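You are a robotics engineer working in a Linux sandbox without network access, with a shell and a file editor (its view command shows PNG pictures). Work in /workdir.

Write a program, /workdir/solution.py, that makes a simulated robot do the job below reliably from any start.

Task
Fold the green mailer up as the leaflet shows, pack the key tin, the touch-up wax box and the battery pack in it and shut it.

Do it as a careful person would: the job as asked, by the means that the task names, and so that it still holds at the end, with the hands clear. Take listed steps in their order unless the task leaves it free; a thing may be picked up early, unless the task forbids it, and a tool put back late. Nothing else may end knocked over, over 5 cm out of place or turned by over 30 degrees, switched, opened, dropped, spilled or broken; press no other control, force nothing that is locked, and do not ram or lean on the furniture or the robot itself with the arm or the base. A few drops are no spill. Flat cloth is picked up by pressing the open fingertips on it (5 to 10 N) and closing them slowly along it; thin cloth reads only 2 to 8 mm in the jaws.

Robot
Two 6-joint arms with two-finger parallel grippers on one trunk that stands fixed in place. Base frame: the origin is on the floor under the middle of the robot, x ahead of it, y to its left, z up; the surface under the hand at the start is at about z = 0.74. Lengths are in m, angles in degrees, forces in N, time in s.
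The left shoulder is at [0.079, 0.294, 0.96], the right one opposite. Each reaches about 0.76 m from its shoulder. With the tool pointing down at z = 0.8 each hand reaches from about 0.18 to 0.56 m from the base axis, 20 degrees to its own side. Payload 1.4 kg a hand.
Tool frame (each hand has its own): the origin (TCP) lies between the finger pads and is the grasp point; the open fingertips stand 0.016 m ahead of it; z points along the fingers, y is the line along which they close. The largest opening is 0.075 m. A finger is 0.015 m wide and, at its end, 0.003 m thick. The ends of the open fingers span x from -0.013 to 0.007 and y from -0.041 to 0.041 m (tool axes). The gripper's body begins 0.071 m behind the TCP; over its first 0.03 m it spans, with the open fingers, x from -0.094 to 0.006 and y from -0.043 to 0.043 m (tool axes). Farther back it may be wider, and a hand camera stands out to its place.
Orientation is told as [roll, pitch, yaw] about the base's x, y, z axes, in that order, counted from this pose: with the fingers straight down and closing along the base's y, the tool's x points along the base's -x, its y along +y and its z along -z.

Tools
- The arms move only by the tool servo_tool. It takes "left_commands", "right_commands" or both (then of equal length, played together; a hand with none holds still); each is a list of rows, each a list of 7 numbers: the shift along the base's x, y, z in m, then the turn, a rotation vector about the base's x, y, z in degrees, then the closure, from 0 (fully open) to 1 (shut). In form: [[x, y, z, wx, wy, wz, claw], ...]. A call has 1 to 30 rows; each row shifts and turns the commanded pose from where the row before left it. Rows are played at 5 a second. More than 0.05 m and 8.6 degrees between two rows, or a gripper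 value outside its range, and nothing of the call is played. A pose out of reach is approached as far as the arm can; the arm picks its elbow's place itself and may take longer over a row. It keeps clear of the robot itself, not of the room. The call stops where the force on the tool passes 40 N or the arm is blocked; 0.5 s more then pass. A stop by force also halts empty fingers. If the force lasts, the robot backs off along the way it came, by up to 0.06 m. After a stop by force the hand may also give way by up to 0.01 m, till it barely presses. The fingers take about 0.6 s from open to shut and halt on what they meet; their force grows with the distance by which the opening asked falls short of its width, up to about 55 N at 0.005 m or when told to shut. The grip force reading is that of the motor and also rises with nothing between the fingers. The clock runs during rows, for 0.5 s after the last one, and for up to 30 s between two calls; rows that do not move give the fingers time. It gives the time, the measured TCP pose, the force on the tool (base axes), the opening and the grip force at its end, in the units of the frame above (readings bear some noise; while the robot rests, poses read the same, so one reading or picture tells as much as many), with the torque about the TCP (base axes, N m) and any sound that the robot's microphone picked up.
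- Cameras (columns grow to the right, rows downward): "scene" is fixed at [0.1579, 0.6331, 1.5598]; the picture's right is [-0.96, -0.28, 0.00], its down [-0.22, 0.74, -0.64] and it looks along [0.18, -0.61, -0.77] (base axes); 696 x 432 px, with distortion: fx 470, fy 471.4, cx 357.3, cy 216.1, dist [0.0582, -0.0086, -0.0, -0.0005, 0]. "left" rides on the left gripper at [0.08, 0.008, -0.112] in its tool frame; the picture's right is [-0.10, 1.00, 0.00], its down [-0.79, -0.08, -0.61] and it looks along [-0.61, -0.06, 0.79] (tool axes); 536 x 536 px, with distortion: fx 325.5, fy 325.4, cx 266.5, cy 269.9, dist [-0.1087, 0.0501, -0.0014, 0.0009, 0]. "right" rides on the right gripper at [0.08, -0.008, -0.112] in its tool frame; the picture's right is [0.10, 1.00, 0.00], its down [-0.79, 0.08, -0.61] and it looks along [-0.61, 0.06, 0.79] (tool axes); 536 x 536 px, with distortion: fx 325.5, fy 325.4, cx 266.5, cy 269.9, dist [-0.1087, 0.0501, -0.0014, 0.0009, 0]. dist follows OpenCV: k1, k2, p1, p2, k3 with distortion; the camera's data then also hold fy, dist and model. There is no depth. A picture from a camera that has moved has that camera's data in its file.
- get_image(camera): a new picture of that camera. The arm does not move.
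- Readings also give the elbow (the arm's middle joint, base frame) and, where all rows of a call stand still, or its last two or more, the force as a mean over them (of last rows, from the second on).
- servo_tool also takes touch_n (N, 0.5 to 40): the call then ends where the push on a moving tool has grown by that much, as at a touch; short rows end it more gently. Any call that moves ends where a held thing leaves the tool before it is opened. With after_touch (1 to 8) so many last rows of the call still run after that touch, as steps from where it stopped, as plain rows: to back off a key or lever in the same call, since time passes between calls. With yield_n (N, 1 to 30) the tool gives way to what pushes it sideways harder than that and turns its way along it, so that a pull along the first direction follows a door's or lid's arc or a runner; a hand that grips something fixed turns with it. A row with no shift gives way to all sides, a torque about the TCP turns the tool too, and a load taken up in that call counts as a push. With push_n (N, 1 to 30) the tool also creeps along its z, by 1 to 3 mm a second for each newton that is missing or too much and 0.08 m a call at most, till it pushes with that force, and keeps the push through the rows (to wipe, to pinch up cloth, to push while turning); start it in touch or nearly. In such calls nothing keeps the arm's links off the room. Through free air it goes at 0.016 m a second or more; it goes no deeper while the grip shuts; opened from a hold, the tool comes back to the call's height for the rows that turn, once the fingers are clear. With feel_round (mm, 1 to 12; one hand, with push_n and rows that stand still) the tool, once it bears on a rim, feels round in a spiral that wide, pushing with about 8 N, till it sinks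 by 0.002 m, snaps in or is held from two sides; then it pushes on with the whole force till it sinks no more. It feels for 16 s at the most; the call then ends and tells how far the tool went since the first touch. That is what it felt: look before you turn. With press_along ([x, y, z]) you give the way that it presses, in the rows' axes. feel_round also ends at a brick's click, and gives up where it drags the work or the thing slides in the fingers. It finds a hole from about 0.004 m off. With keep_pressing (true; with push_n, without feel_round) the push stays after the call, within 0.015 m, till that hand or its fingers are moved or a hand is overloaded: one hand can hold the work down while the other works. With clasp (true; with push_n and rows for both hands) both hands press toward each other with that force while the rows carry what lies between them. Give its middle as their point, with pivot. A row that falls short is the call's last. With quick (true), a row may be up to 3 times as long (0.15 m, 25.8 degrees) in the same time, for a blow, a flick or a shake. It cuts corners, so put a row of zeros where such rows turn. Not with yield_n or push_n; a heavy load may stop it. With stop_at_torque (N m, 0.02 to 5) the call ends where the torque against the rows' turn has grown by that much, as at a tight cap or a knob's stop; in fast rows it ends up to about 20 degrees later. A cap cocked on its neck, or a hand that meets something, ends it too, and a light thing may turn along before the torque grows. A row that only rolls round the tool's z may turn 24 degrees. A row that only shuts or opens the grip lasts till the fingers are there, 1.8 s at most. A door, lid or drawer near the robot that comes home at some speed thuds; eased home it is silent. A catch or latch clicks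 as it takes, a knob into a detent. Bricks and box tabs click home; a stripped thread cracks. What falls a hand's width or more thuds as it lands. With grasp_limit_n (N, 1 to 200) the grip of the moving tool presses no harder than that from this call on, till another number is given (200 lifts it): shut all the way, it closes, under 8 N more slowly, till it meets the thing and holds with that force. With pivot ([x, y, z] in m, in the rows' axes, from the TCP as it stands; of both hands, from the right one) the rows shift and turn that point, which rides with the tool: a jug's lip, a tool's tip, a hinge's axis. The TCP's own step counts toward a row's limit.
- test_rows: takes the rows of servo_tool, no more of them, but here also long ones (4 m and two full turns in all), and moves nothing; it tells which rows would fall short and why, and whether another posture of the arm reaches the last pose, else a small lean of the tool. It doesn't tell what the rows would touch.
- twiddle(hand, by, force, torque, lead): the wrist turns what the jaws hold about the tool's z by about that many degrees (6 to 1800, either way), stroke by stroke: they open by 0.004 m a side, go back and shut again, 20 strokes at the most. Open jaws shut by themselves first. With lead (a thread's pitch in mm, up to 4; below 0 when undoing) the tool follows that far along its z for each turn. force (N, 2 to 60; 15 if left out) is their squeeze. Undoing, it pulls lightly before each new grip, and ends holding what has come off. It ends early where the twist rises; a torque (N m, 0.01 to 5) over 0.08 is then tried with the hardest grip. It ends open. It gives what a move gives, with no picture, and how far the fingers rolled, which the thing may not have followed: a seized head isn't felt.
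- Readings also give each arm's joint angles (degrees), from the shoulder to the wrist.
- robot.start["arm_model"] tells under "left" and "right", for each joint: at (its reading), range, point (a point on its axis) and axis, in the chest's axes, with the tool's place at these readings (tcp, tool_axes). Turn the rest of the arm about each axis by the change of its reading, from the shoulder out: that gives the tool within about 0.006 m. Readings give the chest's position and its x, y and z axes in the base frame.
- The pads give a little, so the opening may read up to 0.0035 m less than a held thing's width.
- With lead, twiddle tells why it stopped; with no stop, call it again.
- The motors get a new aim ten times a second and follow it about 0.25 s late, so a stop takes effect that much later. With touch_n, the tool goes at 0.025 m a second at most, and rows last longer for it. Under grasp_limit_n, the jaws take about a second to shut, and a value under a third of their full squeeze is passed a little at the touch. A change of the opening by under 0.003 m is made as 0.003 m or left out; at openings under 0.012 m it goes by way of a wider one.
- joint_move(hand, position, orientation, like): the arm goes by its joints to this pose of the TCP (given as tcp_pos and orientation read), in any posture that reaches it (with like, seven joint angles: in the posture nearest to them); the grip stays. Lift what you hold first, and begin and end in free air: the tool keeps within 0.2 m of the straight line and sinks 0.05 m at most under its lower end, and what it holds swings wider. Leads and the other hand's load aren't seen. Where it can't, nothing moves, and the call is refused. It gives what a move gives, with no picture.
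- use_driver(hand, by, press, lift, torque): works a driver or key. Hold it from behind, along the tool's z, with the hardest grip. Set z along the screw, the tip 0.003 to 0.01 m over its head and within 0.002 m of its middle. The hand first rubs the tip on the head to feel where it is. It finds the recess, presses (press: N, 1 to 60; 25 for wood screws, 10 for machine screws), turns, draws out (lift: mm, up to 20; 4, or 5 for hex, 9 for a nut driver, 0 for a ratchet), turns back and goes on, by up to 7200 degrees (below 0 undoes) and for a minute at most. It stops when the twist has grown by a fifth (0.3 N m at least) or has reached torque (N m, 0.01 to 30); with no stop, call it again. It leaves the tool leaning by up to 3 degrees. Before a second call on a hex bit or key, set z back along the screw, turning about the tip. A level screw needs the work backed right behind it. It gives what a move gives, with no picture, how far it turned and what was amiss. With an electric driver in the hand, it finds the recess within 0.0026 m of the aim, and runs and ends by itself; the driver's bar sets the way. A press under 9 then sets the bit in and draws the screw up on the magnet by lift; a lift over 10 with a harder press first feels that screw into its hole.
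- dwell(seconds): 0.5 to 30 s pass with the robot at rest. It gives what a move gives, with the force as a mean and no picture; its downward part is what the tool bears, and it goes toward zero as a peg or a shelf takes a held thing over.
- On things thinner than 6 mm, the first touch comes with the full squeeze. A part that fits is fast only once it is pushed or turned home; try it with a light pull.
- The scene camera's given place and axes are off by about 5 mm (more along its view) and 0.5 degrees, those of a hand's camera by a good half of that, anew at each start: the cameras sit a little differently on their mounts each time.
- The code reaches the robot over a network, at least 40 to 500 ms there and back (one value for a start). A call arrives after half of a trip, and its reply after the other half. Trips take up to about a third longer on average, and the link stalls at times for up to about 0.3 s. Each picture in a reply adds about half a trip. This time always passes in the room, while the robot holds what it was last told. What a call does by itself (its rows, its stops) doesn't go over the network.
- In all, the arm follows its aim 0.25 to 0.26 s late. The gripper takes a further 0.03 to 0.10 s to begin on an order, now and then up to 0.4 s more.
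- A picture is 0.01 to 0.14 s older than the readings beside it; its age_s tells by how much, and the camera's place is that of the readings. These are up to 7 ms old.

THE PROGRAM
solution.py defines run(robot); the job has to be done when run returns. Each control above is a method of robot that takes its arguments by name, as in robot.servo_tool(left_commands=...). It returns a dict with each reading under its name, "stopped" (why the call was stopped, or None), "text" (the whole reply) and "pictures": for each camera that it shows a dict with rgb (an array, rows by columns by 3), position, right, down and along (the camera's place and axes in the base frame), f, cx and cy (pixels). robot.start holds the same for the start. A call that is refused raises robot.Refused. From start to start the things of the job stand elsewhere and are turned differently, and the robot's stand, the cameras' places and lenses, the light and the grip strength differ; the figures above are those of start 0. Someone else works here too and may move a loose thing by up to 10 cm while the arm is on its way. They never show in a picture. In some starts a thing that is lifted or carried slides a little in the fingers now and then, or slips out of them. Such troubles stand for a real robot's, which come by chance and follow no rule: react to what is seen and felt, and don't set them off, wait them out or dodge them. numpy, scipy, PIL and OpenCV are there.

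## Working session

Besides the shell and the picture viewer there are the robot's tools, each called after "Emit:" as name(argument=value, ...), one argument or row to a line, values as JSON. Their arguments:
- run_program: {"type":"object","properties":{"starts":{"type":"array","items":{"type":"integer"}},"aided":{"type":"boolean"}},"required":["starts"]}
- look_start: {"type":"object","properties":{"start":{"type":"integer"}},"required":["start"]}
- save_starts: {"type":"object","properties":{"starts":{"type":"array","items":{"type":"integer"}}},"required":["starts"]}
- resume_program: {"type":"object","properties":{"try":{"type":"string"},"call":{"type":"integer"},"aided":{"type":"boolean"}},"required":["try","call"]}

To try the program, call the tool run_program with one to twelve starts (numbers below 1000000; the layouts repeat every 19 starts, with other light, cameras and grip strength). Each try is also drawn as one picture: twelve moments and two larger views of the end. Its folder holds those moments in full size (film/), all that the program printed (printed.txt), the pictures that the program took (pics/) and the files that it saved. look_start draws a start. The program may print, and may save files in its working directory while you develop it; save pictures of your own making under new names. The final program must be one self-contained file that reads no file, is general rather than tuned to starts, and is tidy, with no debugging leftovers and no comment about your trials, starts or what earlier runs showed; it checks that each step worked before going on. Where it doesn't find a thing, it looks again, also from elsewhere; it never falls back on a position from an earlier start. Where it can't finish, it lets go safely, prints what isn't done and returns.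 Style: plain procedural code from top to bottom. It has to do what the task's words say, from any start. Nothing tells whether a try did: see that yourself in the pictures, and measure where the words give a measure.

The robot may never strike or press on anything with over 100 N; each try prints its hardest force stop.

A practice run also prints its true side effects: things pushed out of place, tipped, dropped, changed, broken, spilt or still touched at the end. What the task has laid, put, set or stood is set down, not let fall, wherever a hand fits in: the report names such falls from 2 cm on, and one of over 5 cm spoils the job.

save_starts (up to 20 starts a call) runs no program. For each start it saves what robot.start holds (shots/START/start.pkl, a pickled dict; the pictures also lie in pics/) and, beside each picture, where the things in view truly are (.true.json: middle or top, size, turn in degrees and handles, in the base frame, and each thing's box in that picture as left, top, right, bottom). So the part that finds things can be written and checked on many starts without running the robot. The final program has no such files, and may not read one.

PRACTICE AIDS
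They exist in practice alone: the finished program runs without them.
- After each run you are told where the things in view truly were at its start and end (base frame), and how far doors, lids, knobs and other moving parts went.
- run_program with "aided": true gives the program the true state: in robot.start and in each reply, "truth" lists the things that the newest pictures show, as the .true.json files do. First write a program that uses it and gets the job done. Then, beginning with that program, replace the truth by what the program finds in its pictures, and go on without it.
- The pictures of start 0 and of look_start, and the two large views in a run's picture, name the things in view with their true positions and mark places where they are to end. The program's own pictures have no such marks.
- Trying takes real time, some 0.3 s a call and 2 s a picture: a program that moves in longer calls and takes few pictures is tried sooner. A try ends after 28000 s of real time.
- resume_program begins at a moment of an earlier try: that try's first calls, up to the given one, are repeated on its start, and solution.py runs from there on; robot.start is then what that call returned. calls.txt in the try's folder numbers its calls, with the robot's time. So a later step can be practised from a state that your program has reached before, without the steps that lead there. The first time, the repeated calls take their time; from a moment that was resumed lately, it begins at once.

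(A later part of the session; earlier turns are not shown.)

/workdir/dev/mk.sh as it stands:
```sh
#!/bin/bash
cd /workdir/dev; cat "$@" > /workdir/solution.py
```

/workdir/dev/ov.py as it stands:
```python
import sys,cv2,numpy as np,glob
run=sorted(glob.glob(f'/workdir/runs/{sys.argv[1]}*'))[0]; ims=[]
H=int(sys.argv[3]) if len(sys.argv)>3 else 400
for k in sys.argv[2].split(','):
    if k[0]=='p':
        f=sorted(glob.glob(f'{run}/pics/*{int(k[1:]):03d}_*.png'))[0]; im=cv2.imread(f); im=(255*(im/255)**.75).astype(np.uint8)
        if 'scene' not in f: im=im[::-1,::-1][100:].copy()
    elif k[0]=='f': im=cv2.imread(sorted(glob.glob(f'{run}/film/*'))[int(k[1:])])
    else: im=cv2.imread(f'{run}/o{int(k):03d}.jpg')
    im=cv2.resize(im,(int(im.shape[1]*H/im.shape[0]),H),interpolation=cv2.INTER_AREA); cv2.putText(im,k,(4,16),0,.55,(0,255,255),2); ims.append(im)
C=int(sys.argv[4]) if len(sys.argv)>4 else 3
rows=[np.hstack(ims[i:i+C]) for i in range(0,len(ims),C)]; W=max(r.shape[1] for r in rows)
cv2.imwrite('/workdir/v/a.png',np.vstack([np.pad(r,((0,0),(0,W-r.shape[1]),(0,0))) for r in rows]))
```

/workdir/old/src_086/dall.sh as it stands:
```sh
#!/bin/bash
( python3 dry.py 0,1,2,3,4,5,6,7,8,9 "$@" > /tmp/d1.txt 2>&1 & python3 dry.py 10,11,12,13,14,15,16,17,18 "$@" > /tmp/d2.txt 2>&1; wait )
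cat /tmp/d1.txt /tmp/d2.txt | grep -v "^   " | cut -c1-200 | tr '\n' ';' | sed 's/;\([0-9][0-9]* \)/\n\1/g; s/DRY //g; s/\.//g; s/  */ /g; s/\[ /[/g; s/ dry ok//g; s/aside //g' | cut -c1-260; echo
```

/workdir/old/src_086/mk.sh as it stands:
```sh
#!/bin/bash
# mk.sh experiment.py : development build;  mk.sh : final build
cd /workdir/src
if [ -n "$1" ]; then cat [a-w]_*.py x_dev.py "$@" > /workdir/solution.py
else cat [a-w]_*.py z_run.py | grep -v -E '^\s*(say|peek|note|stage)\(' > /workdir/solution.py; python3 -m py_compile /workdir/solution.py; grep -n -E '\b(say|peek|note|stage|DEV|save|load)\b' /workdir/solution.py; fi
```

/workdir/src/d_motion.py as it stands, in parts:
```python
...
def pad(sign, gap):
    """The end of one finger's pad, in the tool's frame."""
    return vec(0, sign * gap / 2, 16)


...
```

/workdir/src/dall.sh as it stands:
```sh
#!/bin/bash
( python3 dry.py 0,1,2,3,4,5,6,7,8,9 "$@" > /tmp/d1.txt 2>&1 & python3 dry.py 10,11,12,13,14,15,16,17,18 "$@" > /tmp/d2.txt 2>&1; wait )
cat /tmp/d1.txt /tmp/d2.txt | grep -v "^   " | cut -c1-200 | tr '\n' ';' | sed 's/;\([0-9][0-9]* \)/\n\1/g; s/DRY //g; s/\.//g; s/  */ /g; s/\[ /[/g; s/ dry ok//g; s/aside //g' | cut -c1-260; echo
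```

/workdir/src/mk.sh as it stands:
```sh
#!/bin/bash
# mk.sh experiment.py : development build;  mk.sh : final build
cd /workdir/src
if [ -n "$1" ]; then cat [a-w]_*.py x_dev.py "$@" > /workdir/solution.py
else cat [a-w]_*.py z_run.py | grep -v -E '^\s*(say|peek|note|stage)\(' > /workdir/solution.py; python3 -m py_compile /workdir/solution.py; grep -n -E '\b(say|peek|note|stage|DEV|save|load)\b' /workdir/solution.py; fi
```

```bash
cd /workdir; python3 dev/ov.py 086_start230 p45,p54,p64,p74 300 4; cp v/a.png v/b.png; python3 dev/ov.py 086_start233 p409,p415,p418,p424 300 4; cp v/a.png v/c.png;  python3 dev/ov.py 086_start231 p39,p42,p44,p51 300 4; python3 - <<'E'
import cv2,numpy as np
L=[cv2.imread(f'/workdir/v/{k}.png') for k in 'bca']; W=max(a.shape[1] for a in L)
cv2.imwrite('/workdir/v/a.png',np.vstack([np.pad(r,((0,0),(0,W-r.shape[1]),(0,0))) for r in L]))
E
sed -n 42,52p runs/086_start230/calls.txt | tr '\n' '|'
```

```text
42 60.5 s servo_tool|43 62.9 s servo_tool|44 64.9 s servo_tool|45 65.0 s get_image|46 69.0 s servo_tool|47 69.1 s get_image|48 69.5 s get_image|49 73.6 s servo_tool|50 73.7 s get_image|51 73.9 s get_image|52 78.8 s servo_tool|
```

View /workdir/v/a.png

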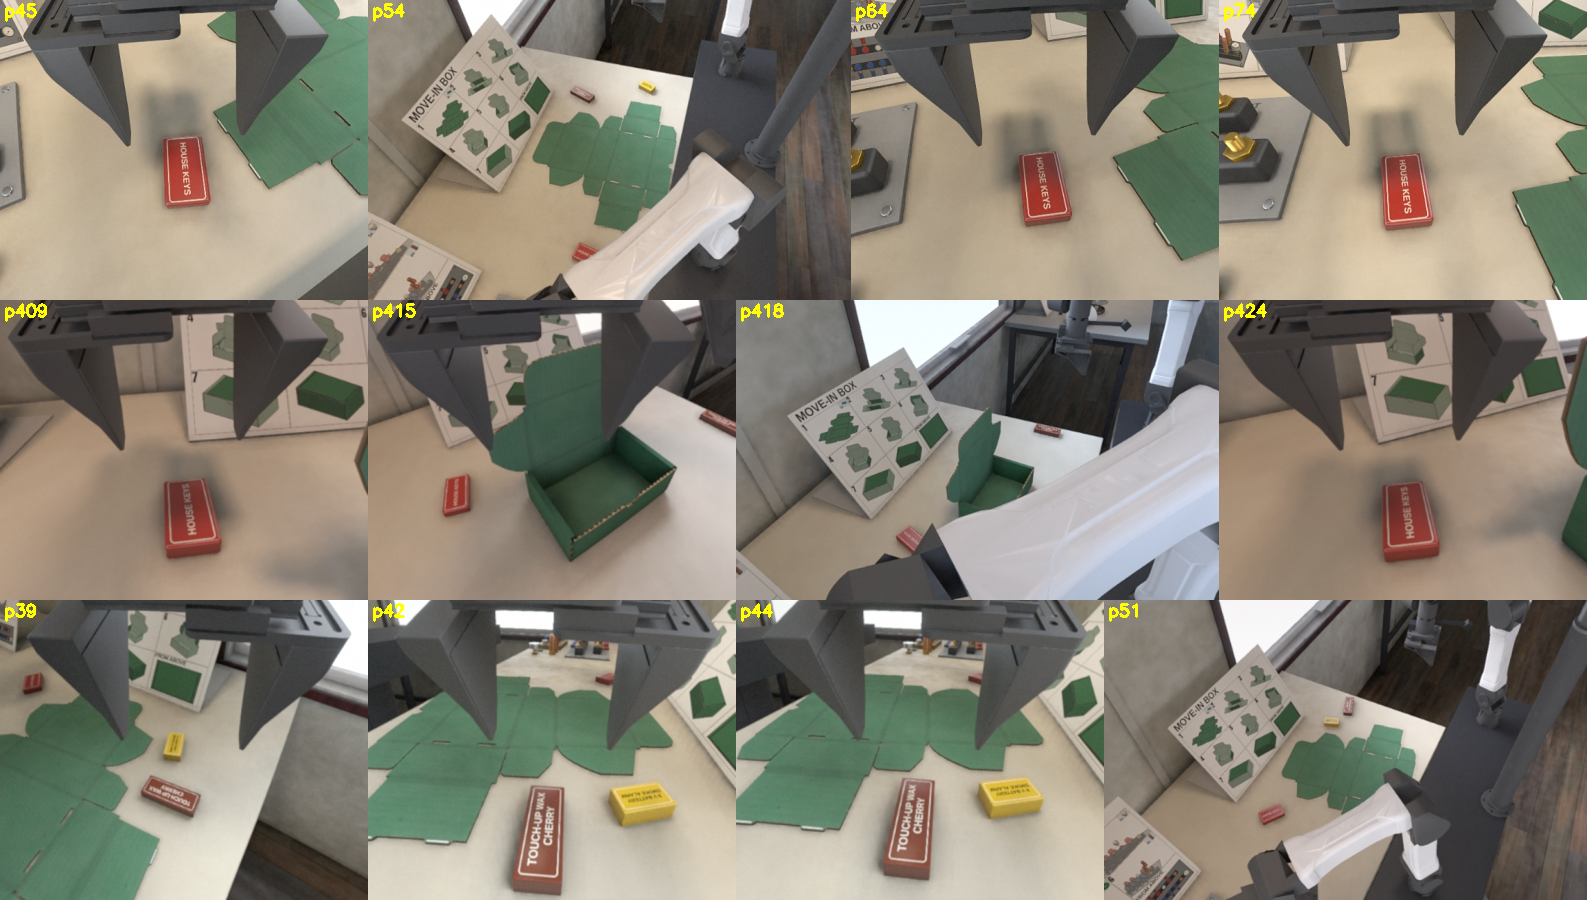

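```bash
cd /workdir/src; ./mk.sh z_run.py; ./dall.sh | cut -c1-14 | tr '\n' '|'
```

```text
0 628 305;tou |1 648 311;bat |2 604 297;key |3 629 304;tou |4 630 305;key |5 638 306;key |6 597 288;key |7 626 305;key |8 626 303;key |9 610 289|10 632 306;key|11 629 305;tou|12 626 304;key|13 650 308;pul|14 629 303;bat|15 579 278|16 647 309;key|17 620 297;bat|18 624 304;tou||
```

Emit:
run_program(
  starts=[312,313,314,315,316,317,318,321,309,311],
  aided=true,
)

```text
start 312: the program ran to its end; ended at 830 s after 549 calls; force stops 1, the hardest at 41 N; side effects: none; picture: runs/088_start312/film.png
truly, at the start (base frame, m): green mailer middle [0.35, 0.072, 0.741], turned -79.0 degrees; key tin middle [0.437, 0.3, 0.748], turned 98.0 degrees; green mailer inside top [0.354, 0.073, 0.743], turned -79.0 degrees; touch-up wax box middle [0.473, -0.161, 0.748], turned 15.0 degrees; battery pack middle [0.489, -0.242, 0.749], turned 154.0 degrees; green mailer left outer wall middle [0.325, 0.199, 0.741], turned to -0.0 degrees (shut 90.0, open 0.0); green mailer left front ear middle [0.239, 0.173, 0.741], turned to -0.0 degrees (shut 90.0, open 0.0); green mailer front wall middle [0.262, 0.054, 0.741], turned to 0.0 degrees (shut 90.0, open 0.0); green mailer left wall top middle [0.318, 0.233, 0.741], turned to 0.0 degrees (shut 90.0, open 0.0); green mailer left back ear middle [0.414, 0.208, 0.741], turned to 0.0 degrees (shut 90.0, open 0.0); green mailer back wall middle [0.439, 0.09, 0.741], turned to -0.0 degrees (shut 90.0, open 0.0); green mailer left inner wall middle [0.311, 0.267, 0.741], turned to 0.0 degrees (shut 90.0, open 0.0); green mailer right front ear middle [0.286, -0.065, 0.741], turned to -0.0 degrees (shut 90.0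, open 0.0); green mailer right outer wall middle [0.376, -0.056, 0.741], turned to -0.0 degrees (shut 90.0, open 0.0); green mailer right wall top middle [0.382, -0.09, 0.741], turned to 0.0 degrees (shut 90.0, open 0.0); green mailer right inner wall middle [0.389, -0.123, 0.741], turned to 0.0 degrees (shut 90.0, open 0.0)
truly, at the end (base frame, m): green mailer middle [0.401, 0.004, 0.741], turned -89.0 degrees; green mailer right wall top middle [0.403, -0.091, 0.805], turned to 77.3 degrees (shut 90.0, open 0.0); green mailer left wall top middle [0.4, 0.099, 0.804], turned to 92.6 degrees (shut 90.0, open 0.0); green mailer left lid wing middle [0.401, 0.086, 0.779], turned to 103.0 degrees (shut 90.0, open 0.0); green mailer left front ear middle [0.367, 0.099, 0.772], turned to 89.5 degrees (shut 90.0, open 0.0); green mailer right lid wing middle [0.403, -0.079, 0.779], turned to 100.2 degrees (shut 90.0, open 0.0); green mailer right inner wall middle [0.403, -0.087, 0.775], turned to 101.9 degrees (shut 90.0, open 0.0); green mailer left outer wall middle [0.4, 0.103, 0.773], turned to 89.6 degrees (shut 90.0, open 0.0); green mailer right outer wall middle [0.403, -0.094, 0.773], turned to 89.7 degrees (shut 90.0, open 0.0); green mailer left inner wall middle [0.4, 0.095, 0.773], turned to 86.7 degrees (shut 90.0, open 0.0); green mailer lid middle [0.402, 0.004, 0.802], turned to 91.5 degrees (shut 90.0, open 0.0); green mailer front wall middle [0.342, 0.003, 0.773], turned to 89.2 degrees (shut 90.0, open 0.0); green mailer tuck flap middle [0.345, 0.003, 0.772], turned to 88.1 degrees (shut 90.0, open 0.0); green mailer back wall middle [0.46, 0.005, 0.773], turned to 90.8 degrees (shut 90.0, open 0.0); leaflet middle [0.767, 0.063, 0.873], turned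 -90.0 degrees
truly, parts that move: green mailer left outer wall turns from 90 (shut) to 0 (open) degrees: -0 at the start, -4.9 to 90.5 on the way, 89.6 at the end; green mailer left front ear turns from 90 (shut) to 0 (open) degrees: -0 at the start, -64.2 to 155 on the way, 89.5 at the end; green mailer front wall turns from 90 (shut) to 0 (open) degrees: 0 at the start, 0 to 157 on the way, 89.2 at the end; green mailer left wall top turns from 90 (shut) to 0 (open) degrees: 0 at the start, -0.6 to 95 on the way, 92.6 at the end; green mailer left back ear turns from 90 (shut) to 0 (open) degrees: 0 at the start, -18.9 to 161.9 on the way, 89.5 at the end; green mailer back wall turns from 90 (shut) to 0 (open) degrees: -0 at the start, -0.6 to 146.4 on the way, 90.8 at the end; green mailer left inner wall turns from 90 (shut) to 0 (open) degrees: 0 at the start, 0 to 135.7 on the way, 86.7 at the end; green mailer right front ear turns from 90 (shut) to 0 (open) degrees: -0 at the start, -64.2 to 147.3 on the way, 89.5 at the end

start 313: the program ran to its end; ended at 914 s after 548 calls; force stops 1, the hardest at 40 N; side effects: none; picture: runs/088_start313/film.png
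truly, at the start (base frame, m): green mailer middle [0.359, -0.065, 0.741], turned -111.0 degrees; key tin middle [0.607, 0.198, 0.748], turned -10.0 degrees; green mailer inside top [0.362, -0.066, 0.743], turned -111.0 degrees; touch-up wax box middle [0.598, -0.312, 0.748], turned -135.0 degrees; battery pack middle [0.377, -0.333, 0.749], turned -64.0 degrees; green mailer left front ear middle [0.319, 0.08, 0.741], turned to -0.0 degrees (shut 90.0, open 0.0); green mailer right inner wall middle [0.287, -0.251, 0.741], turned to 0.0 degrees (shut 90.0, open 0.0); green mailer right wall top middle [0.299, -0.219, 0.741], turned to 0.0 degrees (shut 90.0, open 0.0); green mailer left outer wall middle [0.406, 0.056, 0.741], turned to -0.0 degrees (shut 90.0, open 0.0); green mailer right outer wall middle [0.312, -0.186, 0.741], turned to -0.0 degrees (shut 90.0, open 0.0); green mailer left wall top middle [0.418, 0.089, 0.741], turned to 0.0 degrees (shut 90.0, open 0.0); green mailer left inner wall middle [0.431, 0.121, 0.741], turned to 0.0 degrees (shut 90.0, open 0.0); green mailer right back ear middle [0.398, -0.21, 0.741], turned to 0.0 degrees (shut 90.0, open 0.0); green mailer front wall middle [0.275, -0.032, 0.741], turned to 0.0 degrees (shut 90.0, open 0.0); green mailer right front ear middle [0.232, -0.146, 0.741], turned to -0.0 degrees (shut 90.0, open 0.0); green mailer left back ear middle [0.486, 0.016, 0.741], turned to 0.0 degrees (shut 90.0, open 0.0)
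truly, at the end (base frame, m): green mailer middle [0.388, 0.014, 0.741], turned -91.0 degrees; green mailer left wall top middle [0.39, 0.109, 0.805], turned to 81.0 degrees (shut 90.0, open 0.0); green mailer right wall top middle [0.385, -0.081, 0.804], turned to 91.3 degrees (shut 90.0, open 0.0); green mailer left lid wing middle [0.39, 0.096, 0.779], turned to 102.9 degrees (shut 90.0, open 0.0); green mailer left front ear middle [0.357, 0.11, 0.772], turned to 89.5 degrees (shut 90.0, open 0.0); green mailer right lid wing middle [0.386, -0.069, 0.779], turned to 99.9 degrees (shut 90.0, open 0.0); green mailer left inner wall middle [0.39, 0.106, 0.775], turned to 98.3 degrees (shut 90.0, open 0.0); green mailer left outer wall middle [0.39, 0.113, 0.773], turned to 89.6 degrees (shut 90.0, open 0.0); green mailer right outer wall middle [0.385, -0.084, 0.773], turned to 89.6 degrees (shut 90.0, open 0.0); green mailer right inner wall middle [0.385, -0.077, 0.773], turned to 88.0 degrees (shut 90.0, open 0.0); green mailer lid middle [0.388, 0.014, 0.802], turned to 91.5 degrees (shut 90.0, open 0.0); green mailer front wall middle [0.328, 0.016, 0.773], turned to 89.3 degrees (shut 90.0, open 0.0); green mailer tuck flap middle [0.331, 0.016, 0.772], turned to 88.1 degrees (shut 90.0, open 0.0); green mailer back wall middle [0.446, 0.013, 0.773], turned to 90.8 degrees (shut 90.0, open 0.0); hammer arrester middle [0.32, 0.464, 0.779], turned -90.0 degrees; pressure gauge middle [0.253, 0.445, 0.762], turned -90.0 degrees
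truly, parts that move: green mailer left front ear turns from 90 (shut) to 0 (open) degrees: -0 at the start, -69 to 165.8 on the way, 89.5 at the end; green mailer right inner wall turns from 90 (shut) to 0 (open) degrees: 0 at the start, 0 to 135.6 on the way, 88 at the end; green mailer right wall top turns from 90 (shut) to 0 (open) degrees: 0 at the start, 0 to 94.9 on the way, 91.3 at the end; green mailer left outer wall turns from 90 (shut) to 0 (open) degrees: -0 at the start, -0.1 to 90.6 on the way, 89.6 at the end; green mailer right outer wall turns from 90 (shut) to 0 (open) degrees: -0 at the start, -0.2 to 90.7 on the way, 89.6 at the end; green mailer left wall top turns from 90 (shut) to 0 (open) degrees: 0 at the start, -0.4 to 82.6 on the way, 81 at the end; green mailer left inner wall turns from 90 (shut) to 0 (open) degrees: 0 at the start, 0 to 132.9 on the way, 98.3 at the end; green mailer right back ear turns from 90 (shut) to 0 (open) degrees: 0 at the start, -21.8 to 140.8 on the way, 89.5 at the end

start 314: the program ran to its end; ended at 821 s after 521 calls; force stops 0; side effects: none; picture: runs/088_start314/film.png
truly, at the start (base frame, m): green mailer middle [0.248, -0.031, 0.741], turned -77.0 degrees; key tin middle [0.493, 0.276, 0.748], turned 50.0 degrees; green mailer inside top [0.252, -0.03, 0.743], turned -77.0 degrees; touch-up wax box middle [0.393, -0.243, 0.748], turned -107.0 degrees; battery pack middle [0.555, -0.208, 0.749], turned 45.0 degrees; green mailer left back ear middle [0.308, 0.108, 0.741], turned to 0.0 degrees (shut 90.0, open 0.0); green mailer right back ear middle [0.363, -0.129, 0.741], turned to 0.0 degrees (shut 90.0, open 0.0); green mailer right wall top middle [0.286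, -0.191, 0.741], turned to 0.0 degrees (shut 90.0, open 0.0); green mailer left lid wing middle [0.399, 0.118, 0.741], turned to 0.0 degrees (shut 90.0, open 0.0); green mailer right outer wall middle [0.278, -0.157, 0.741], turned to -0.0 degrees (shut 90.0, open 0.0); green mailer right inner wall middle [0.293, -0.225, 0.741], turned to 0.0 degrees (shut 90.0, open 0.0); green mailer back wall middle [0.337, -0.01, 0.741], turned to -0.0 degrees (shut 90.0, open 0.0); green mailer left outer wall middle [0.219, 0.096, 0.741], turned to -0.0 degrees (shut 90.0, open 0.0); green mailer right lid wing middle [0.449, -0.097, 0.741], turned to 0.0 degrees (shut 90.0, open 0.0); green mailer lid middle [0.423, 0.01, 0.741], turned to -0.0 degrees (shut 90.0, open 0.0); green mailer left wall top middle [0.211, 0.13, 0.741], turned to 0.0 degrees (shut 90.0, open 0.0)
truly, at the end (base frame, m): green mailer right wall top middle [0.386, -0.084, 0.805], turned to 81.8 degrees (shut 90.0, open 0.0); green mailer left wall top middle [0.395, 0.106, 0.805], turned to 83.6 degrees (shut 90.0, open 0.0); green mailer right lid wing middle [0.388, -0.072, 0.779], turned to 99.5 degrees (shut 90.0, open 0.0); green mailer right inner wall middle [0.386, -0.081, 0.774], turned to 97.5 degrees (shut 90.0, open 0.0); green mailer right outer wall middle [0.386, -0.088, 0.773], turned to 89.6 degrees (shut 90.0, open 0.0); green mailer left front ear middle [0.362, 0.107, 0.772], turned to 89.5 degrees (shut 90.0, open 0.0); green mailer left lid wing middle [0.395, 0.092, 0.779], turned to 103.1 degrees (shut 90.0, open 0.0); green mailer left inner wall middle [0.395, 0.102, 0.774], turned to 95.7 degrees (shut 90.0, open 0.0); green mailer left outer wall middle [0.395, 0.109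, 0.773], turned to 89.6 degrees (shut 90.0, open 0.0); green mailer lid middle [0.391, 0.011, 0.802], turned to 91.5 degrees (shut 90.0, open 0.0); green mailer front wall middle [0.331, 0.013, 0.773], turned to 89.3 degrees (shut 90.0, open 0.0); green mailer tuck flap middle [0.335, 0.013, 0.772], turned to 88.1 degrees (shut 90.0, open 0.0); green mailer back wall middle [0.449, 0.008, 0.773], turned to 90.8 degrees (shut 90.0, open 0.0); leaflet middle [0.712, 0.034, 0.873], turned -90.0 degrees; hammer arrester middle [0.27, 0.514, 0.779], turned -90.0 degrees; pressure gauge middle [0.203, 0.495, 0.762], turned -90.0 degrees
truly, parts that move: green mailer left back ear turns from 90 (shut) to 0 (open) degrees: 0 at the start, -26.5 to 162.4 on the way, 89.5 at the end; green mailer right back ear turns from 90 (shut) to 0 (open) degrees: 0 at the start, -26.5 to 143.4 on the way, 89.5 at the end; green mailer right wall top turns from 90 (shut) to 0 (open) degrees: 0 at the start, 0 to 83.7 on the way, 81.8 at the end; green mailer left lid wing turns from 90 (shut) to 0 (open) degrees: 0 at the start, -0.1 to 172 on the way, 103.1 at the end; green mailer right outer wall turns from 90 (shut) to 0 (open) degrees: -0 at the start, -0.5 to 90.5 on the way, 89.6 at the end; green mailer right inner wall turns from 90 (shut) to 0 (open) degrees: 0 at the start, 0 to 131.1 on the way, 97.5 at the end; green mailer back wall turns from 90 (shut) to 0 (open) degrees: -0 at the start, -0.7 to 149.2 on the way, 90.8 at the end; green mailer left outer wall turns from 90 (shut) to 0 (open) degrees: -0 at the start, -2.9 to 90.6 on the way, 89.6 at the end

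start 315: the program ran to its end; ended at 906 s after 602 calls; force stops 0; side effects: none; picture: runs/088_start315/film.png
truly, at the start (base frame, m): green mailer middle [0.28, -0.023, 0.741], turned -67.0 degrees; key tin middle [0.53, 0.272, 0.748], turned 130.0 degrees; green mailer inside top [0.284, -0.021, 0.743], turned -67.0 degrees; touch-up wax box middle [0.592, -0.139, 0.748], turned 19.0 degrees; battery pack middle [0.508, -0.135, 0.749], turned 75.0 degrees; green mailer left back ear middle [0.315, 0.124, 0.741], turned to 0.0 degrees (shut 90.0, open 0.0); green mailer left outer wall middle [0.229, 0.097, 0.741], turned to -0.0 degrees (shut 90.0, open 0.0); green mailer left wall top middle [0.215, 0.129, 0.741], turned to 0.0 degrees (shut 90.0, open 0.0); green mailer left lid wing middle [0.403, 0.149, 0.741], turned to 0.0 degrees (shut 90.0, open 0.0); green mailer right inner wall middle [0.358, -0.206, 0.741], turned to 0.0 degrees (shut 90.0, open 0.0); green mailer right wall top middle [0.345, -0.174, 0.741], turned to 0.0 degrees (shut 90.0, open 0.0); green mailer right outer wall middle [0.331, -0.142, 0.741], turned to -0.0 degrees (shut 90.0, open 0.0); green mailer left inner wall middle [0.202, 0.16, 0.741], turned to 0.0 degrees (shut 90.0, open 0.0); green mailer back wall middle [0.364, 0.013, 0.741], turned to -0.0 degrees (shut 90.0, open 0.0); green mailer right front ear middle [0.246, -0.169, 0.741], turned to -0.0 degrees (shut 90.0, open 0.0); green mailer right back ear middle [0.41, -0.099, 0.741], turned to 0.0 degrees (shut 90.0, open 0.0)
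truly, at the end (base frame, m): green mailer middle [0.373, 0.013, 0.741], turned -90.0 degrees; green mailer right wall top middle [0.372, -0.082, 0.805], turned to 85.5 degrees (shut 90.0, open 0.0); green mailer left wall top middle [0.373, 0.109, 0.805], turned to 85.3 degrees (shut 90.0, open 0.0); green mailer right lid wing middle [0.373, -0.069, 0.779], turned to 102.2 degrees (shut 90.0, open 0.0); green mailer right front ear middle [0.339, -0.081, 0.772], turned to 89.5 degrees (shut 90.0, open 0.0); green mailer right outer wall middle [0.372, -0.085, 0.773], turned to 89.6 degrees (shut 90.0, open 0.0); green mailer right inner wall middle [0.372, -0.078, 0.774], turned to 93.8 degrees (shut 90.0, open 0.0); green mailer left front ear middle [0.34, 0.109, 0.772], turned to 89.5 degrees (shut 90.0, open 0.0); green mailer left lid wing middle [0.374, 0.095, 0.779], turned to 103.2 degrees (shut 90.0, open 0.0); green mailer left outer wall middle [0.373, 0.112, 0.773], turned to 89.6 degrees (shut 90.0, open 0.0); green mailer left inner wall middle [0.373, 0.105, 0.774], turned to 94.0 degrees (shut 90.0, open 0.0); green mailer lid middle [0.373, 0.013, 0.802], turned to 91.3 degrees (shut 90.0, open 0.0); green mailer front wall middle [0.313, 0.014, 0.773], turned to 89.3 degrees (shut 90.0, open 0.0); green mailer tuck flap middle [0.316, 0.014, 0.772], turned to 88.3 degrees (shut 90.0, open 0.0); green mailer back wall middle [0.431, 0.013, 0.773], turned to 91.0 degrees (shut 90.0, open 0.0); leaflet middle [0.709, 0.122, 0.873], turned -92.0 degrees
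truly, parts that move: green mailer left back ear turns from 90 (shut) to 0 (open) degrees: 0 at the start, -19.6 to 166.4 on the way, 89.5 at the end; green mailer left outer wall turns from 90 (shut) to 0 (open) degrees: -0 at the start, -0.9 to 90.5 on the way, 89.6 at the end; green mailer left wall top turns from 90 (shut) to 0 (open) degrees: 0 at the start, 0 to 86.1 on the way, 85.3 at the end; green mailer left lid wing turns from 90 (shut) to 0 (open) degrees: 0 at the start, 0 to 172 on the way, 103.2 at the end; green mailer right inner wall turns from 90 (shut) to 0 (open) degrees: 0 at the start, 0 to 137.2 on the way, 93.8 at the end; green mailer right wall top turns from 90 (shut) to 0 (open) degrees: 0 at the start, 0 to 88.9 on the way, 85.5 at the end; green mailer right outer wall turns from 90 (shut) to 0 (open) degrees: -0 at the start, -0.3 to 90.5 on the way, 89.6 at the end; green mailer left inner wall turns from 90 (shut) to 0 (open) degrees: 0 at the start, 0 to 136.7 on the way, 94 at the end

start 316: the program ran to its end; ended at 1045 s after 550 calls; force stops 0; side effects: none; picture: runs/088_start316/film.png
truly, at the start (base frame, m): green mailer middle [0.429, -0.018, 0.741], turned -75.0 degrees; key tin middle [0.425, 0.297, 0.748], turned 59.0 degrees; green mailer inside top [0.433, -0.017, 0.743], turned -75.0 degrees; touch-up wax box middle [0.636, -0.228, 0.748], turned 6.0 degrees; battery pack middle [0.34, -0.29, 0.749], turned -138.0 degrees; green mailer left front ear middle [0.311, 0.076, 0.741], turned to -0.0 degrees (shut 90.0, open 0.0); green mailer right front ear middle [0.375, -0.158, 0.741], turned to -0.0 degrees (shut 90.0, open 0.0); green mailer left wall top middle [0.385, 0.141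, 0.741], turned to -0.0 degrees (shut 90.0, open 0.0); green mailer left outer wall middle [0.395, 0.108, 0.741], turned to -0.0 degrees (shut 90.0, open 0.0); green mailer left inner wall middle [0.376, 0.174, 0.741], turned to 0.0 degrees (shut 90.0, open 0.0); green mailer right wall top middle [0.473, -0.177, 0.741], turned to 0.0 degrees (shut 90.0, open 0.0); green mailer right inner wall middle [0.482, -0.21, 0.741], turned to 0.0 degrees (shut 90.0, open 0.0); green mailer right outer wall middle [0.464, -0.143, 0.741], turned to 0.0 degrees (shut 90.0, open 0.0); green mailer front wall middle [0.342, -0.042, 0.741], turned to 0.0 degrees (shut 90.0, open 0.0); green mailer left back ear middle [0.483, 0.123, 0.741], turned to 0.0 degrees (shut 90.0, open 0.0); green mailer right back ear middle [0.547, -0.111, 0.741], turned to -0.0 degrees (shut 90.0, open 0.0)
truly, at the end (base frame, m): green mailer middle [0.396, 0.008, 0.741], turned -90.0 degrees; green mailer left wall top middle [0.396, 0.103, 0.805], turned to 78.8 degrees (shut 90.0, open 0.0); green mailer right wall top middle [0.396, -0.087, 0.805], turned to 78.5 degrees (shut 90.0, open 0.0); green mailer left lid wing middle [0.397, 0.089, 0.779], turned to 103.1 degrees (shut 90.0, open 0.0); green mailer right lid wing middle [0.397, -0.074, 0.779], turned to 102.7 degrees (shut 90.0, open 0.0); green mailer left inner wall middle [0.396, 0.099, 0.775], turned to 100.4 degrees (shut 90.0, open 0.0); green mailer left outer wall middle [0.396, 0.106, 0.773], turned to 89.7 degrees (shut 90.0, open 0.0); green mailer right inner wall middle [0.396, -0.084, 0.775], turned to 100.7 degrees (shut 90.0, open 0.0); green mailer right outer wall middle [0.396, -0.091, 0.773], turned to 89.7 degrees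 (shut 90.0, open 0.0); green mailer lid middle [0.397, 0.008, 0.802], turned to 91.5 degrees (shut 90.0, open 0.0); green mailer front wall middle [0.337, 0.008, 0.773], turned to 89.3 degrees (shut 90.0, open 0.0); green mailer tuck flap middle [0.34, 0.008, 0.772], turned to 88.1 degrees (shut 90.0, open 0.0); green mailer back wall middle [0.455, 0.008, 0.773], turned to 90.8 degrees (shut 90.0, open 0.0); hammer arrester middle [0.37, 0.514, 0.779], turned -90.0 degrees
truly, parts that move: green mailer left front ear turns from 90 (shut) to 0 (open) degrees: -0 at the start, -63.8 to 165.5 on the way, 89.5 at the end; green mailer right front ear turns from 90 (shut) to 0 (open) degrees: -0 at the start, -63.8 to 151.6 on the way, 89.5 at the end; green mailer left wall top turns from 90 (shut) to 0 (open) degrees: -0 at the start, -0.2 to 81.2 on the way, 78.8 at the end; green mailer left outer wall turns from 90 (shut) to 0 (open) degrees: -0 at the start, -2.6 to 90.6 on the way, 89.7 at the end; green mailer left inner wall turns from 90 (shut) to 0 (open) degrees: 0 at the start, 0 to 138 on the way, 100.4 at the end; green mailer right wall top turns from 90 (shut) to 0 (open) degrees: 0 at the start, 0 to 81.8 on the way, 78.5 at the end; green mailer right inner wall turns from 90 (shut) to 0 (open) degrees: 0 at the start, 0 to 138.3 on the way, 100.7 at the end; green mailer right outer wall turns from 90 (shut) to 0 (open) degrees: 0 at the start, -0.4 to 90.5 on the way, 89.7 at the end

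start 317: the program ran to its end; ended at 815 s after 530 calls; force stops 1, the hardest at 43 N; side effects: none; picture: runs/088_start317/film.png
truly, at the start (base frame, m): green mailer middle [0.474, 0.061, 0.741], turned -125.0 degrees; key tin middle [0.701, 0.202, 0.748], turned -72.0 degrees; green mailer inside top [0.477, 0.059, 0.743], turned -125.0 degrees; touch-up wax box middle [0.633, -0.235, 0.748], turned 163.0 degrees; battery pack middle [0.516, -0.231, 0.749], turned 73.0 degrees; pressure gauge middle [0.353, 0.495, 0.762], turned -90.0 degrees; hammer arrester middle [0.42, 0.514, 0.779], turned -90.0 degrees; hammer arrester middle [0.42, 0.572, 0.779], turned -90.0 degrees; sealing ring middle [0.353, 0.572, 0.744], turned 90.0 degrees; valve block middle [0.383, 0.735, 0.75], turned -90.0 degrees; green mailer left front ear middle [0.471, 0.211, 0.741], turned to -0.0 degrees (shut 90.0, open 0.0); green mailer left inner wall middle [0.589, 0.224, 0.741], turned to 0.0 degrees (shut 90.0, open 0.0); green mailer left wall top middle [0.569, 0.196, 0.741], turned to 0.0 degrees (shut 90.0, open 0.0)
truly, at the end (base frame, m): green mailer middle [0.397, -0.005, 0.741], turned -92.0 degrees; green mailer left wall top middle [0.401, 0.09, 0.805], turned to 79.2 degrees (shut 90.0, open 0.0); green mailer right wall top middle [0.393, -0.1, 0.804], turned to 91.9 degrees (shut 90.0, open 0.0); green mailer left front ear middle [0.368, 0.091, 0.772], turned to 89.5 degrees (shut 90.0, open 0.0); green mailer left lid wing middle [0.401, 0.076, 0.779], turned to 103.0 degrees (shut 90.0, open 0.0); green mailer left inner wall middle [0.4, 0.086, 0.775], turned to 100.1 degrees (shut 90.0, open 0.0); green mailer left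 outer wall middle [0.401, 0.093, 0.773], turned to 89.7 degrees (shut 90.0, open 0.0); green mailer right lid wing middle [0.394, -0.088, 0.779], turned to 100.3 degrees (shut 90.0, open 0.0); green mailer right outer wall middle [0.393, -0.104, 0.773], turned to 89.6 degrees (shut 90.0, open 0.0); green mailer right inner wall middle [0.393, -0.097, 0.773], turned to 87.5 degrees (shut 90.0, open 0.0); green mailer lid middle [0.397, -0.005, 0.802], turned to 91.5 degrees (shut 90.0, open 0.0); green mailer front wall middle [0.337, -0.003, 0.773], turned to 89.3 degrees (shut 90.0, open 0.0); green mailer tuck flap middle [0.341, -0.003, 0.772], turned to 88.1 degrees (shut 90.0, open 0.0); green mailer back wall middle [0.455, -0.008, 0.773], turned to 90.8 degrees (shut 90.0, open 0.0); pressure gauge middle [0.353, 0.495, 0.762], turned -90.0 degrees; hammer arrester middle [0.42, 0.514, 0.779], turned -90.0 degrees
truly, parts that move: green mailer left front ear turns from 90 (shut) to 0 (open) degrees: -0 at the start, -61.3 to 166.6 on the way, 89.5 at the end; green mailer left inner wall turns from 90 (shut) to 0 (open) degrees: 0 at the start, 0 to 135.5 on the way, 100.1 at the end; green mailer left wall top turns from 90 (shut) to 0 (open) degrees: 0 at the start, -0.4 to 80.6 on the way, 79.2 at the end; green mailer right inner wall turns from 90 (shut) to 0 (open) degrees: 0 at the start, 0 to 126.4 on the way, 87.5 at the end; green mailer right wall top turns from 90 (shut) to 0 (open) degrees: 0 at the start, -0.1 to 94.9 on the way, 91.9 at the end; green mailer right back ear turns from 90 (shut) to 0 (open) degrees: 0 at the start, -24.1 to 141.5 on the way, 89.5 at the end; green mailer right outer wall turns from 90 (shut) to 0 (open) degrees: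 -0 at the start, -0.7 to 90.5 on the way, 89.6 at the end; green mailer right lid wing turns from 90 (shut) to 0 (open) degrees: 0 at the start, -0.4 to 172 on the way, 100.3 at the end

start 318: the program ran to its end; ended at 876 s after 638 calls; force stops 0; side effects: none; picture: runs/088_start318/film.png
truly, at the start (base frame, m): green mailer middle [0.418, 0.091, 0.741], turned -86.0 degrees; key tin middle [0.619, 0.364, 0.748], turned -122.0 degrees; green mailer inside top [0.422, 0.092, 0.743], turned -86.0 degrees; touch-up wax box middle [0.583, -0.168, 0.748], turned 126.0 degrees; battery pack middle [0.332, -0.145, 0.749], turned -42.0 degrees; green mailer left front ear middle [0.32, 0.206, 0.741], turned to -0.0 degrees (shut 90.0, open 0.0); green mailer right front ear middle [0.338, -0.036, 0.741], turned to -0.0 degrees (shut 90.0, open 0.0); green mailer left outer wall middle [0.409, 0.221, 0.741], turned to -0.0 degrees (shut 90.0, open 0.0); green mailer left wall top middle [0.406, 0.256, 0.741], turned to 0.0 degrees (shut 90.0, open 0.0); green mailer left inner wall middle [0.404, 0.29, 0.741], turned to 0.0 degrees (shut 90.0, open 0.0); green mailer right inner wall middle [0.433, -0.107, 0.741], turned to 0.0 degrees (shut 90.0, open 0.0); green mailer right wall top middle [0.43, -0.073, 0.741], turned to 0.0 degrees (shut 90.0, open 0.0); green mailer front wall middle [0.328, 0.085, 0.741], turned to 0.0 degrees (shut 90.0, open 0.0); green mailer right outer wall middle [0.428, -0.038, 0.741], turned to -0.0 degrees (shut 90.0, open 0.0); green mailer left back ear middle [0.498, 0.219, 0.741], turned to 0.0 degrees (shut 90.0, open 0.0); green mailer back wall middle [0.509, 0.098, 0.741], turned to -0.0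 degrees (shut 90.0, open 0.0)
truly, at the end (base frame, m): green mailer middle [0.393, 0.021, 0.741], turned -92.0 degrees; key tin middle [0.396, 0.068, 0.751], turned 179.0 degrees; touch-up wax box middle [0.399, -0.034, 0.751], turned -3.0 degrees; green mailer tuck flap middle [0.33, 0.024, 0.861], turned to 54.7 degrees (shut 90.0, open 0.0); green mailer left lid wing middle [0.393, 0.103, 0.819], turned to 102.6 degrees (shut 90.0, open 0.0); green mailer right lid wing middle [0.386, -0.062, 0.819], turned to 98.5 degrees (shut 90.0, open 0.0); green mailer left wall top middle [0.396, 0.117, 0.805], turned to 87.2 degrees (shut 90.0, open 0.0); green mailer right wall top middle [0.389, -0.074, 0.805], turned to 78.7 degrees (shut 90.0, open 0.0); green mailer lid middle [0.403, 0.021, 0.837], turned to 53.8 degrees (shut 90.0, open 0.0); green mailer left outer wall middle [0.396, 0.12, 0.773], turned to 89.6 degrees (shut 90.0, open 0.0); green mailer left inner wall middle [0.396, 0.113, 0.774], turned to 92.1 degrees (shut 90.0, open 0.0); green mailer right inner wall middle [0.389, -0.07, 0.775], turned to 100.5 degrees (shut 90.0, open 0.0); green mailer right outer wall middle [0.389, -0.077, 0.773], turned to 89.7 degrees (shut 90.0, open 0.0); green mailer front wall middle [0.334, 0.024, 0.773], turned to 91.0 degrees (shut 90.0, open 0.0); green mailer back wall middle [0.451, 0.019, 0.773], turned to 91.2 degrees (shut 90.0, open 0.0)
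truly, parts that move: green mailer left front ear turns from 90 (shut) to 0 (open) degrees: -0 at the start, -68.8 to 152.2 on the way, 89.5 at the end; green mailer right front ear turns from 90 (shut) to 0 (open) degrees: -0 at the start, -68.8 to 145.7 on the way, 89.5 at the end; green mailer left outer wall turns from 90 (shut) to 0 (open) degrees: -0 at the start, -1 to 90.5 on the way, 89.6 at the end; green mailer left wall top turns from 90 (shut) to 0 (open) degrees: 0 at the start, -1.2 to 89.7 on the way, 87.2 at the end; green mailer left inner wall turns from 90 (shut) to 0 (open) degrees: 0 at the start, 0 to 135.7 on the way, 92.1 at the end; green mailer right inner wall turns from 90 (shut) to 0 (open) degrees: 0 at the start, 0 to 130 on the way, 100.5 at the end; green mailer right wall top turns from 90 (shut) to 0 (open) degrees: 0 at the start, 0 to 83 on the way, 78.7 at the end; green mailer front wall turns from 90 (shut) to 0 (open) degrees: 0 at the start, 0 to 158.4 on the way, 91 at the end

start 321: the program ran to its end; ended at 877 s after 608 calls; force stops 0; side effects: none; picture: runs/088_start321/film.png
truly, at the start (base frame, m): green mailer middle [0.275, 0.04, 0.741], turned -116.0 degrees; key tin middle [0.507, 0.244, 0.748], turned 173.0 degrees; green mailer inside top [0.279, 0.039, 0.743], turned -116.0 degrees; touch-up wax box middle [0.524, -0.217, 0.748], turned -100.0 degrees; battery pack middle [0.334, -0.269, 0.749], turned -168.0 degrees; green mailer right back ear middle [0.303, -0.108, 0.741], turned to 0.0 degrees (shut 90.0, open 0.0); green mailer left wall top middle [0.347, 0.189, 0.741], turned to 0.0 degrees (shut 90.0, open 0.0); green mailer left outer wall middle [0.332,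 0.157, 0.741], turned to -0.0 degrees (shut 90.0, open 0.0); green mailer left inner wall middle [0.362, 0.22, 0.741], turned to 0.0 degrees (shut 90.0, open 0.0); green mailer left back ear middle [0.408, 0.111, 0.741], turned to 0.0 degrees (shut 90.0, open 0.0); green mailer right lid wing middle [0.39, -0.137, 0.741], turned to 0.0 degrees (shut 90.0, open 0.0); green mailer right outer wall middle [0.219, -0.077, 0.741], turned to -0.0 degrees (shut 90.0, open 0.0); green mailer right wall top middle [0.204, -0.108, 0.741], turned to 0.0 degrees (shut 90.0, open 0.0); green mailer left front ear middle [0.248, 0.188, 0.741], turned to -0.0 degrees (shut 90.0, open 0.0); green mailer right inner wall middle [0.189, -0.139, 0.741], turned to 0.0 degrees (shut 90.0, open 0.0); green mailer back wall middle [0.357, 0.001, 0.741], turned to -0.0 degrees (shut 90.0, open 0.0)
truly, at the end (base frame, m): green mailer middle [0.396, 0.008, 0.741], turned -90.0 degrees; green mailer right wall top middle [0.396, -0.087, 0.805], turned to 80.7 degrees (shut 90.0, open 0.0); green mailer left wall top middle [0.395, 0.103, 0.805], turned to 88.0 degrees (shut 90.0, open 0.0); green mailer right lid wing middle [0.397, -0.075, 0.779], turned to 98.8 degrees (shut 90.0, open 0.0); green mailer left front ear middle [0.362, 0.103, 0.772], turned to 89.5 degrees (shut 90.0, open 0.0); green mailer left lid wing middle [0.396, 0.09, 0.779], turned to 103.1 degrees (shut 90.0, open 0.0); green mailer right inner wall middle [0.396, -0.083, 0.775], turned to 98.5 degrees (shut 90.0, open 0.0); green mailer right outer wall middle [0.396, -0.09, 0.773], turned to 89.6 degrees (shut 90.0, open 0.0); green mailer left outer wall middle [0.395, 0.107, 0.773], turned to 89.6 degrees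 (shut 90.0, open 0.0); green mailer left inner wall middle [0.395, 0.099, 0.774], turned to 91.3 degrees (shut 90.0, open 0.0); green mailer lid middle [0.396, 0.008, 0.802], turned to 91.5 degrees (shut 90.0, open 0.0); green mailer front wall middle [0.336, 0.008, 0.773], turned to 89.2 degrees (shut 90.0, open 0.0); green mailer tuck flap middle [0.34, 0.008, 0.772], turned to 88.1 degrees (shut 90.0, open 0.0); green mailer back wall middle [0.454, 0.008, 0.773], turned to 90.8 degrees (shut 90.0, open 0.0); leaflet middle [0.713, 0.079, 0.873], turned -89.0 degrees
truly, parts that move: green mailer right back ear turns from 90 (shut) to 0 (open) degrees: 0 at the start, -18.8 to 134.2 on the way, 89.6 at the end; green mailer left wall top turns from 90 (shut) to 0 (open) degrees: 0 at the start, -0.8 to 89.7 on the way, 88 at the end; green mailer left outer wall turns from 90 (shut) to 0 (open) degrees: -0 at the start, -3.9 to 90.5 on the way, 89.6 at the end; green mailer left inner wall turns from 90 (shut) to 0 (open) degrees: 0 at the start, 0 to 136.4 on the way, 91.3 at the end; green mailer left back ear turns from 90 (shut) to 0 (open) degrees: 0 at the start, -18.8 to 163.9 on the way, 89.5 at the end; green mailer right lid wing turns from 90 (shut) to 0 (open) degrees: 0 at the start, 0 to 172 on the way, 98.8 at the end; green mailer right outer wall turns from 90 (shut) to 0 (open) degrees: -0 at the start, -0.4 to 90.8 on the way, 89.6 at the end; green mailer right wall top turns from 90 (shut) to 0 (open) degrees: 0 at the start, 0 to 83.1 on the way, 80.7 at the end

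start 309: the program ran to its end; ended at 911 s after 566 calls; force stops 0; side effects: none; picture: runs/088_start309/film.png
truly, at the start (base frame, m): green mailer middle [0.338, -0.061, 0.741], turned -76.0 degrees; key tin middle [0.561, 0.175, 0.748], turned -81.0 degrees; green mailer inside top [0.342, -0.06, 0.743], turned -76.0 degrees; touch-up wax box middle [0.254, -0.253, 0.748], turned 150.0 degrees; battery pack middle [0.581, -0.269, 0.749], turned -49.0 degrees; green mailer right wall top middle [0.378, -0.221, 0.741], turned to 0.0 degrees (shut 90.0, open 0.0); green mailer right inner wall middle [0.387, -0.254, 0.741], turned to 0.0 degrees (shut 90.0, open 0.0); green mailer right outer wall middle [0.37, -0.187, 0.741], turned to -0.0 degrees (shut 90.0, open 0.0); green mailer right front ear middle [0.281, -0.2, 0.741], turned to -0.0 degrees (shut 90.0, open 0.0); green mailer right back ear middle [0.454, -0.156, 0.741], turned to 0.0 degrees (shut 90.0, open 0.0); green mailer left outer wall middle [0.306, 0.065, 0.741], turned to -0.0 degrees (shut 90.0, open 0.0); green mailer left front ear middle [0.221, 0.035, 0.741], turned to -0.0 degrees (shut 90.0, open 0.0); green mailer left wall top middle [0.297, 0.099, 0.741], turned to 0.0 degrees (shut 90.0, open 0.0); green mailer left inner wall middle [0.289, 0.132, 0.741], turned to 0.0 degrees (shut 90.0, open 0.0); green mailer front wall middle [0.25, -0.083, 0.741], turned to 0.0 degrees (shut 90.0, open 0.0); green mailer left back ear middle [0.394, 0.079, 0.741], turned to 0.0 degrees (shut 90.0, open 0.0)
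truly, at the end (base frame, m): green mailer middle [0.382, 0.004, 0.741], turned -90.0 degrees; green mailer left wall top middle [0.382, 0.099, 0.805], turned to 78.3 degrees (shut 90.0, open 0.0); green mailer right wall top middle [0.382, -0.092, 0.805], turned to 87.0 degrees (shut 90.0, open 0.0); green mailer left front ear middle [0.349, 0.099, 0.772], turned to 89.5 degrees (shut 90.0, open 0.0); green mailer left lid wing middle [0.383, 0.085, 0.779], turned to 103.2 degrees (shut 90.0, open 0.0); green mailer right front ear middle [0.349, -0.092, 0.772], turned to 89.5 degrees (shut 90.0, open 0.0); green mailer right lid wing middle [0.383, -0.078, 0.779], turned to 102.4 degrees (shut 90.0, open 0.0); green mailer left inner wall middle [0.382, 0.095, 0.775], turned to 100.9 degrees (shut 90.0, open 0.0); green mailer left outer wall middle [0.382, 0.102, 0.773], turned to 89.7 degrees (shut 90.0, open 0.0); green mailer right outer wall middle [0.382, -0.095, 0.773], turned to 89.6 degrees (shut 90.0, open 0.0); green mailer right inner wall middle [0.382, -0.088, 0.774], turned to 92.3 degrees (shut 90.0, open 0.0); green mailer lid middle [0.383, 0.003, 0.802], turned to 91.5 degrees (shut 90.0, open 0.0); green mailer front wall middle [0.323, 0.004, 0.773], turned to 89.2 degrees (shut 90.0, open 0.0); green mailer tuck flap middle [0.326, 0.004, 0.772], turned to 88.1 degrees (shut 90.0, open 0.0); green mailer back wall middle [0.44, 0.003, 0.773], turned to 90.8 degrees (shut 90.0, open 0.0)
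truly, parts that move: green mailer right wall top turns from 90 (shut) to 0 (open) degrees: 0 at the start, 0 to 90.6 on the way, 87 at the end; green mailer right inner wall turns from 90 (shut) to 0 (open) degrees: 0 at the start, 0 to 132.3 on the way, 92.3 at the end; green mailer right outer wall turns from 90 (shut) to 0 (open) degrees: -0 at the start, -0.5 to 90.6 on the way, 89.6 at the end; green mailer right front ear turns from 90 (shut) to 0 (open) degrees: -0 at the start, -74 to 153.3 on the way, 89.5 at the end; green mailer right back ear turns from 90 (shut) to 0 (open) degrees: 0 at the start, -20.8 to 140.3 on the way, 89.5 at the end; green mailer left outer wall turns from 90 (shut) to 0 (open) degrees: -0 at the start, -3.8 to 90.5 on the way, 89.7 at the end; green mailer left front ear turns from 90 (shut) to 0 (open) degrees: -0 at the start, -74 to 152.4 on the way, 89.5 at the end; green mailer left wall top turns from 90 (shut) to 0 (open) degrees: 0 at the start, -0.7 to 80.4 on the way, 78.3 at the end

start 311: the program ran to its end; ended at 971 s after 550 calls; force stops 3, the hardest at 43 N; side effects: none; picture: runs/088_start311/film.png
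truly, at the start (base frame, m): green mailer middle [0.284, -0.075, 0.741], turned -84.0 degrees; key tin middle [0.444, 0.263, 0.748], turned -27.0 degrees; green mailer inside top [0.288, -0.075, 0.743], turned -84.0 degrees; touch-up wax box middle [0.458, -0.329, 0.748], turned -148.0 degrees; battery pack middle [0.281, -0.386, 0.749], turned 176.0 degrees; green mailer left outer wall middle [0.27, 0.054, 0.741], turned to -0.0 degrees (shut 90.0, open 0.0); green mailer left wall top middle [0.267, 0.089, 0.741], turned to 0.0 degrees (shut 90.0, open 0.0); green mailer left front ear middle [0.183, 0.036, 0.741], turned to -0.0 degrees (shut 90.0, open 0.0); green mailer left inner wall middle [0.263, 0.123, 0.741], turned to 0.0 degrees (shut 90.0, open 0.0); green mailer left back ear middle [0.36, 0.055, 0.741], turned to 0.0 degrees (shut 90.0, open 0.0); green mailer front wall middle [0.194, -0.085, 0.741], turned to 0.0 degrees (shut 90.0, open 0.0); green mailer back wall middle [0.374, -0.066, 0.741], turned to -0.0 degrees (shut 90.0, open 0.0); green mailer right inner wall middle [0.305, -0.273, 0.741], turned to 0.0 degrees (shut 90.0, open 0.0); green mailer right wall top middle [0.301, -0.239, 0.741], turned to 0.0 degrees (shut 90.0, open 0.0); green mailer left lid wing middle [0.451, 0.053, 0.741], turned to 0.0 degrees (shut 90.0, open 0.0); green mailer right outer wall middle [0.297, -0.205, 0.741], turned to -0.0 degrees (shut 90.0, open 0.0)
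truly, at the end (base frame, m): green mailer middle [0.381, 0.014, 0.741], turned -91.0 degrees; green mailer right wall top middle [0.379, -0.081, 0.805], turned to 87.3 degrees (shut 90.0, open 0.0); green mailer left wall top middle [0.384, 0.109, 0.805], turned to 87.4 degrees (shut 90.0, open 0.0); green mailer right lid wing middle [0.38, -0.069, 0.779], turned to 100.7 degrees (shut 90.0, open 0.0); green mailer right outer wall middle [0.379, -0.084, 0.773], turned to 89.6 degrees (shut 90.0, open 0.0); green mailer right inner wall middle [0.379, -0.077, 0.774], turned to 92.0 degrees (shut 90.0, open 0.0); green mailer left lid wing middle [0.384, 0.096, 0.779], turned to 103.1 degrees (shut 90.0, open 0.0); green mailer left front ear middle [0.351, 0.11, 0.772], turned to 89.5 degrees (shut 90.0, open 0.0); green mailer left outer wall middle [0.384, 0.113, 0.773], turned to 89.6 degrees (shut 90.0, open 0.0); green mailer left inner wall middle [0.384, 0.106, 0.774], turned to 92.0 degrees (shut 90.0, open 0.0); green mailer lid middle [0.382, 0.014, 0.802], turned to 91.5 degrees (shut 90.0, open 0.0); green mailer front wall middle [0.322, 0.016, 0.773], turned to 89.3 degrees (shut 90.0, open 0.0); green mailer tuck flap middle [0.325, 0.016, 0.772], turned to 88.1 degrees (shut 90.0, open 0.0); green mailer back wall middle [0.44, 0.013, 0.773], turned to 90.8 degrees (shut 90.0, open 0.0); hammer arrester middle [0.27, 0.464, 0.779], turned -90.0 degrees; pressure gauge middle [0.203, 0.445, 0.762], turned -90.0 degrees
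truly, parts that move: green mailer left outer wall turns from 90 (shut) to 0 (open) degrees: -0 at the start, -1.8 to 90.6 on the way, 89.6 at the end; green mailer left wall top turns from 90 (shut) to 0 (open) degrees: 0 at the start, -1.1 to 88.3 on the way, 87.4 at the end; green mailer left front ear turns from 90 (shut) to 0 (open) degrees: -0 at the start, -60.8 to 152.2 on the way, 89.5 at the end; green mailer left inner wall turns from 90 (shut) to 0 (open) degrees: 0 at the start, 0 to 137.6 on the way, 92 at the end; green mailer left back ear turns from 90 (shut) to 0 (open) degrees: 0 at the start, -22.3 to 163.5 on the way, 89.5 at the end; green mailer front wall turns from 90 (shut) to 0 (open) degrees: 0 at the start, 0 to 155.9 on the way, 89.3 at the end; green mailer back wall turns from 90 (shut) to 0 (open) degrees: -0 at the start, -0.7 to 147.6 on the way, 90.8 at the end; green mailer right inner wall turns from 90 (shut) to 0 (open) degrees: 0 at the start, 0 to 135.7 on the way, 92 at the end
```

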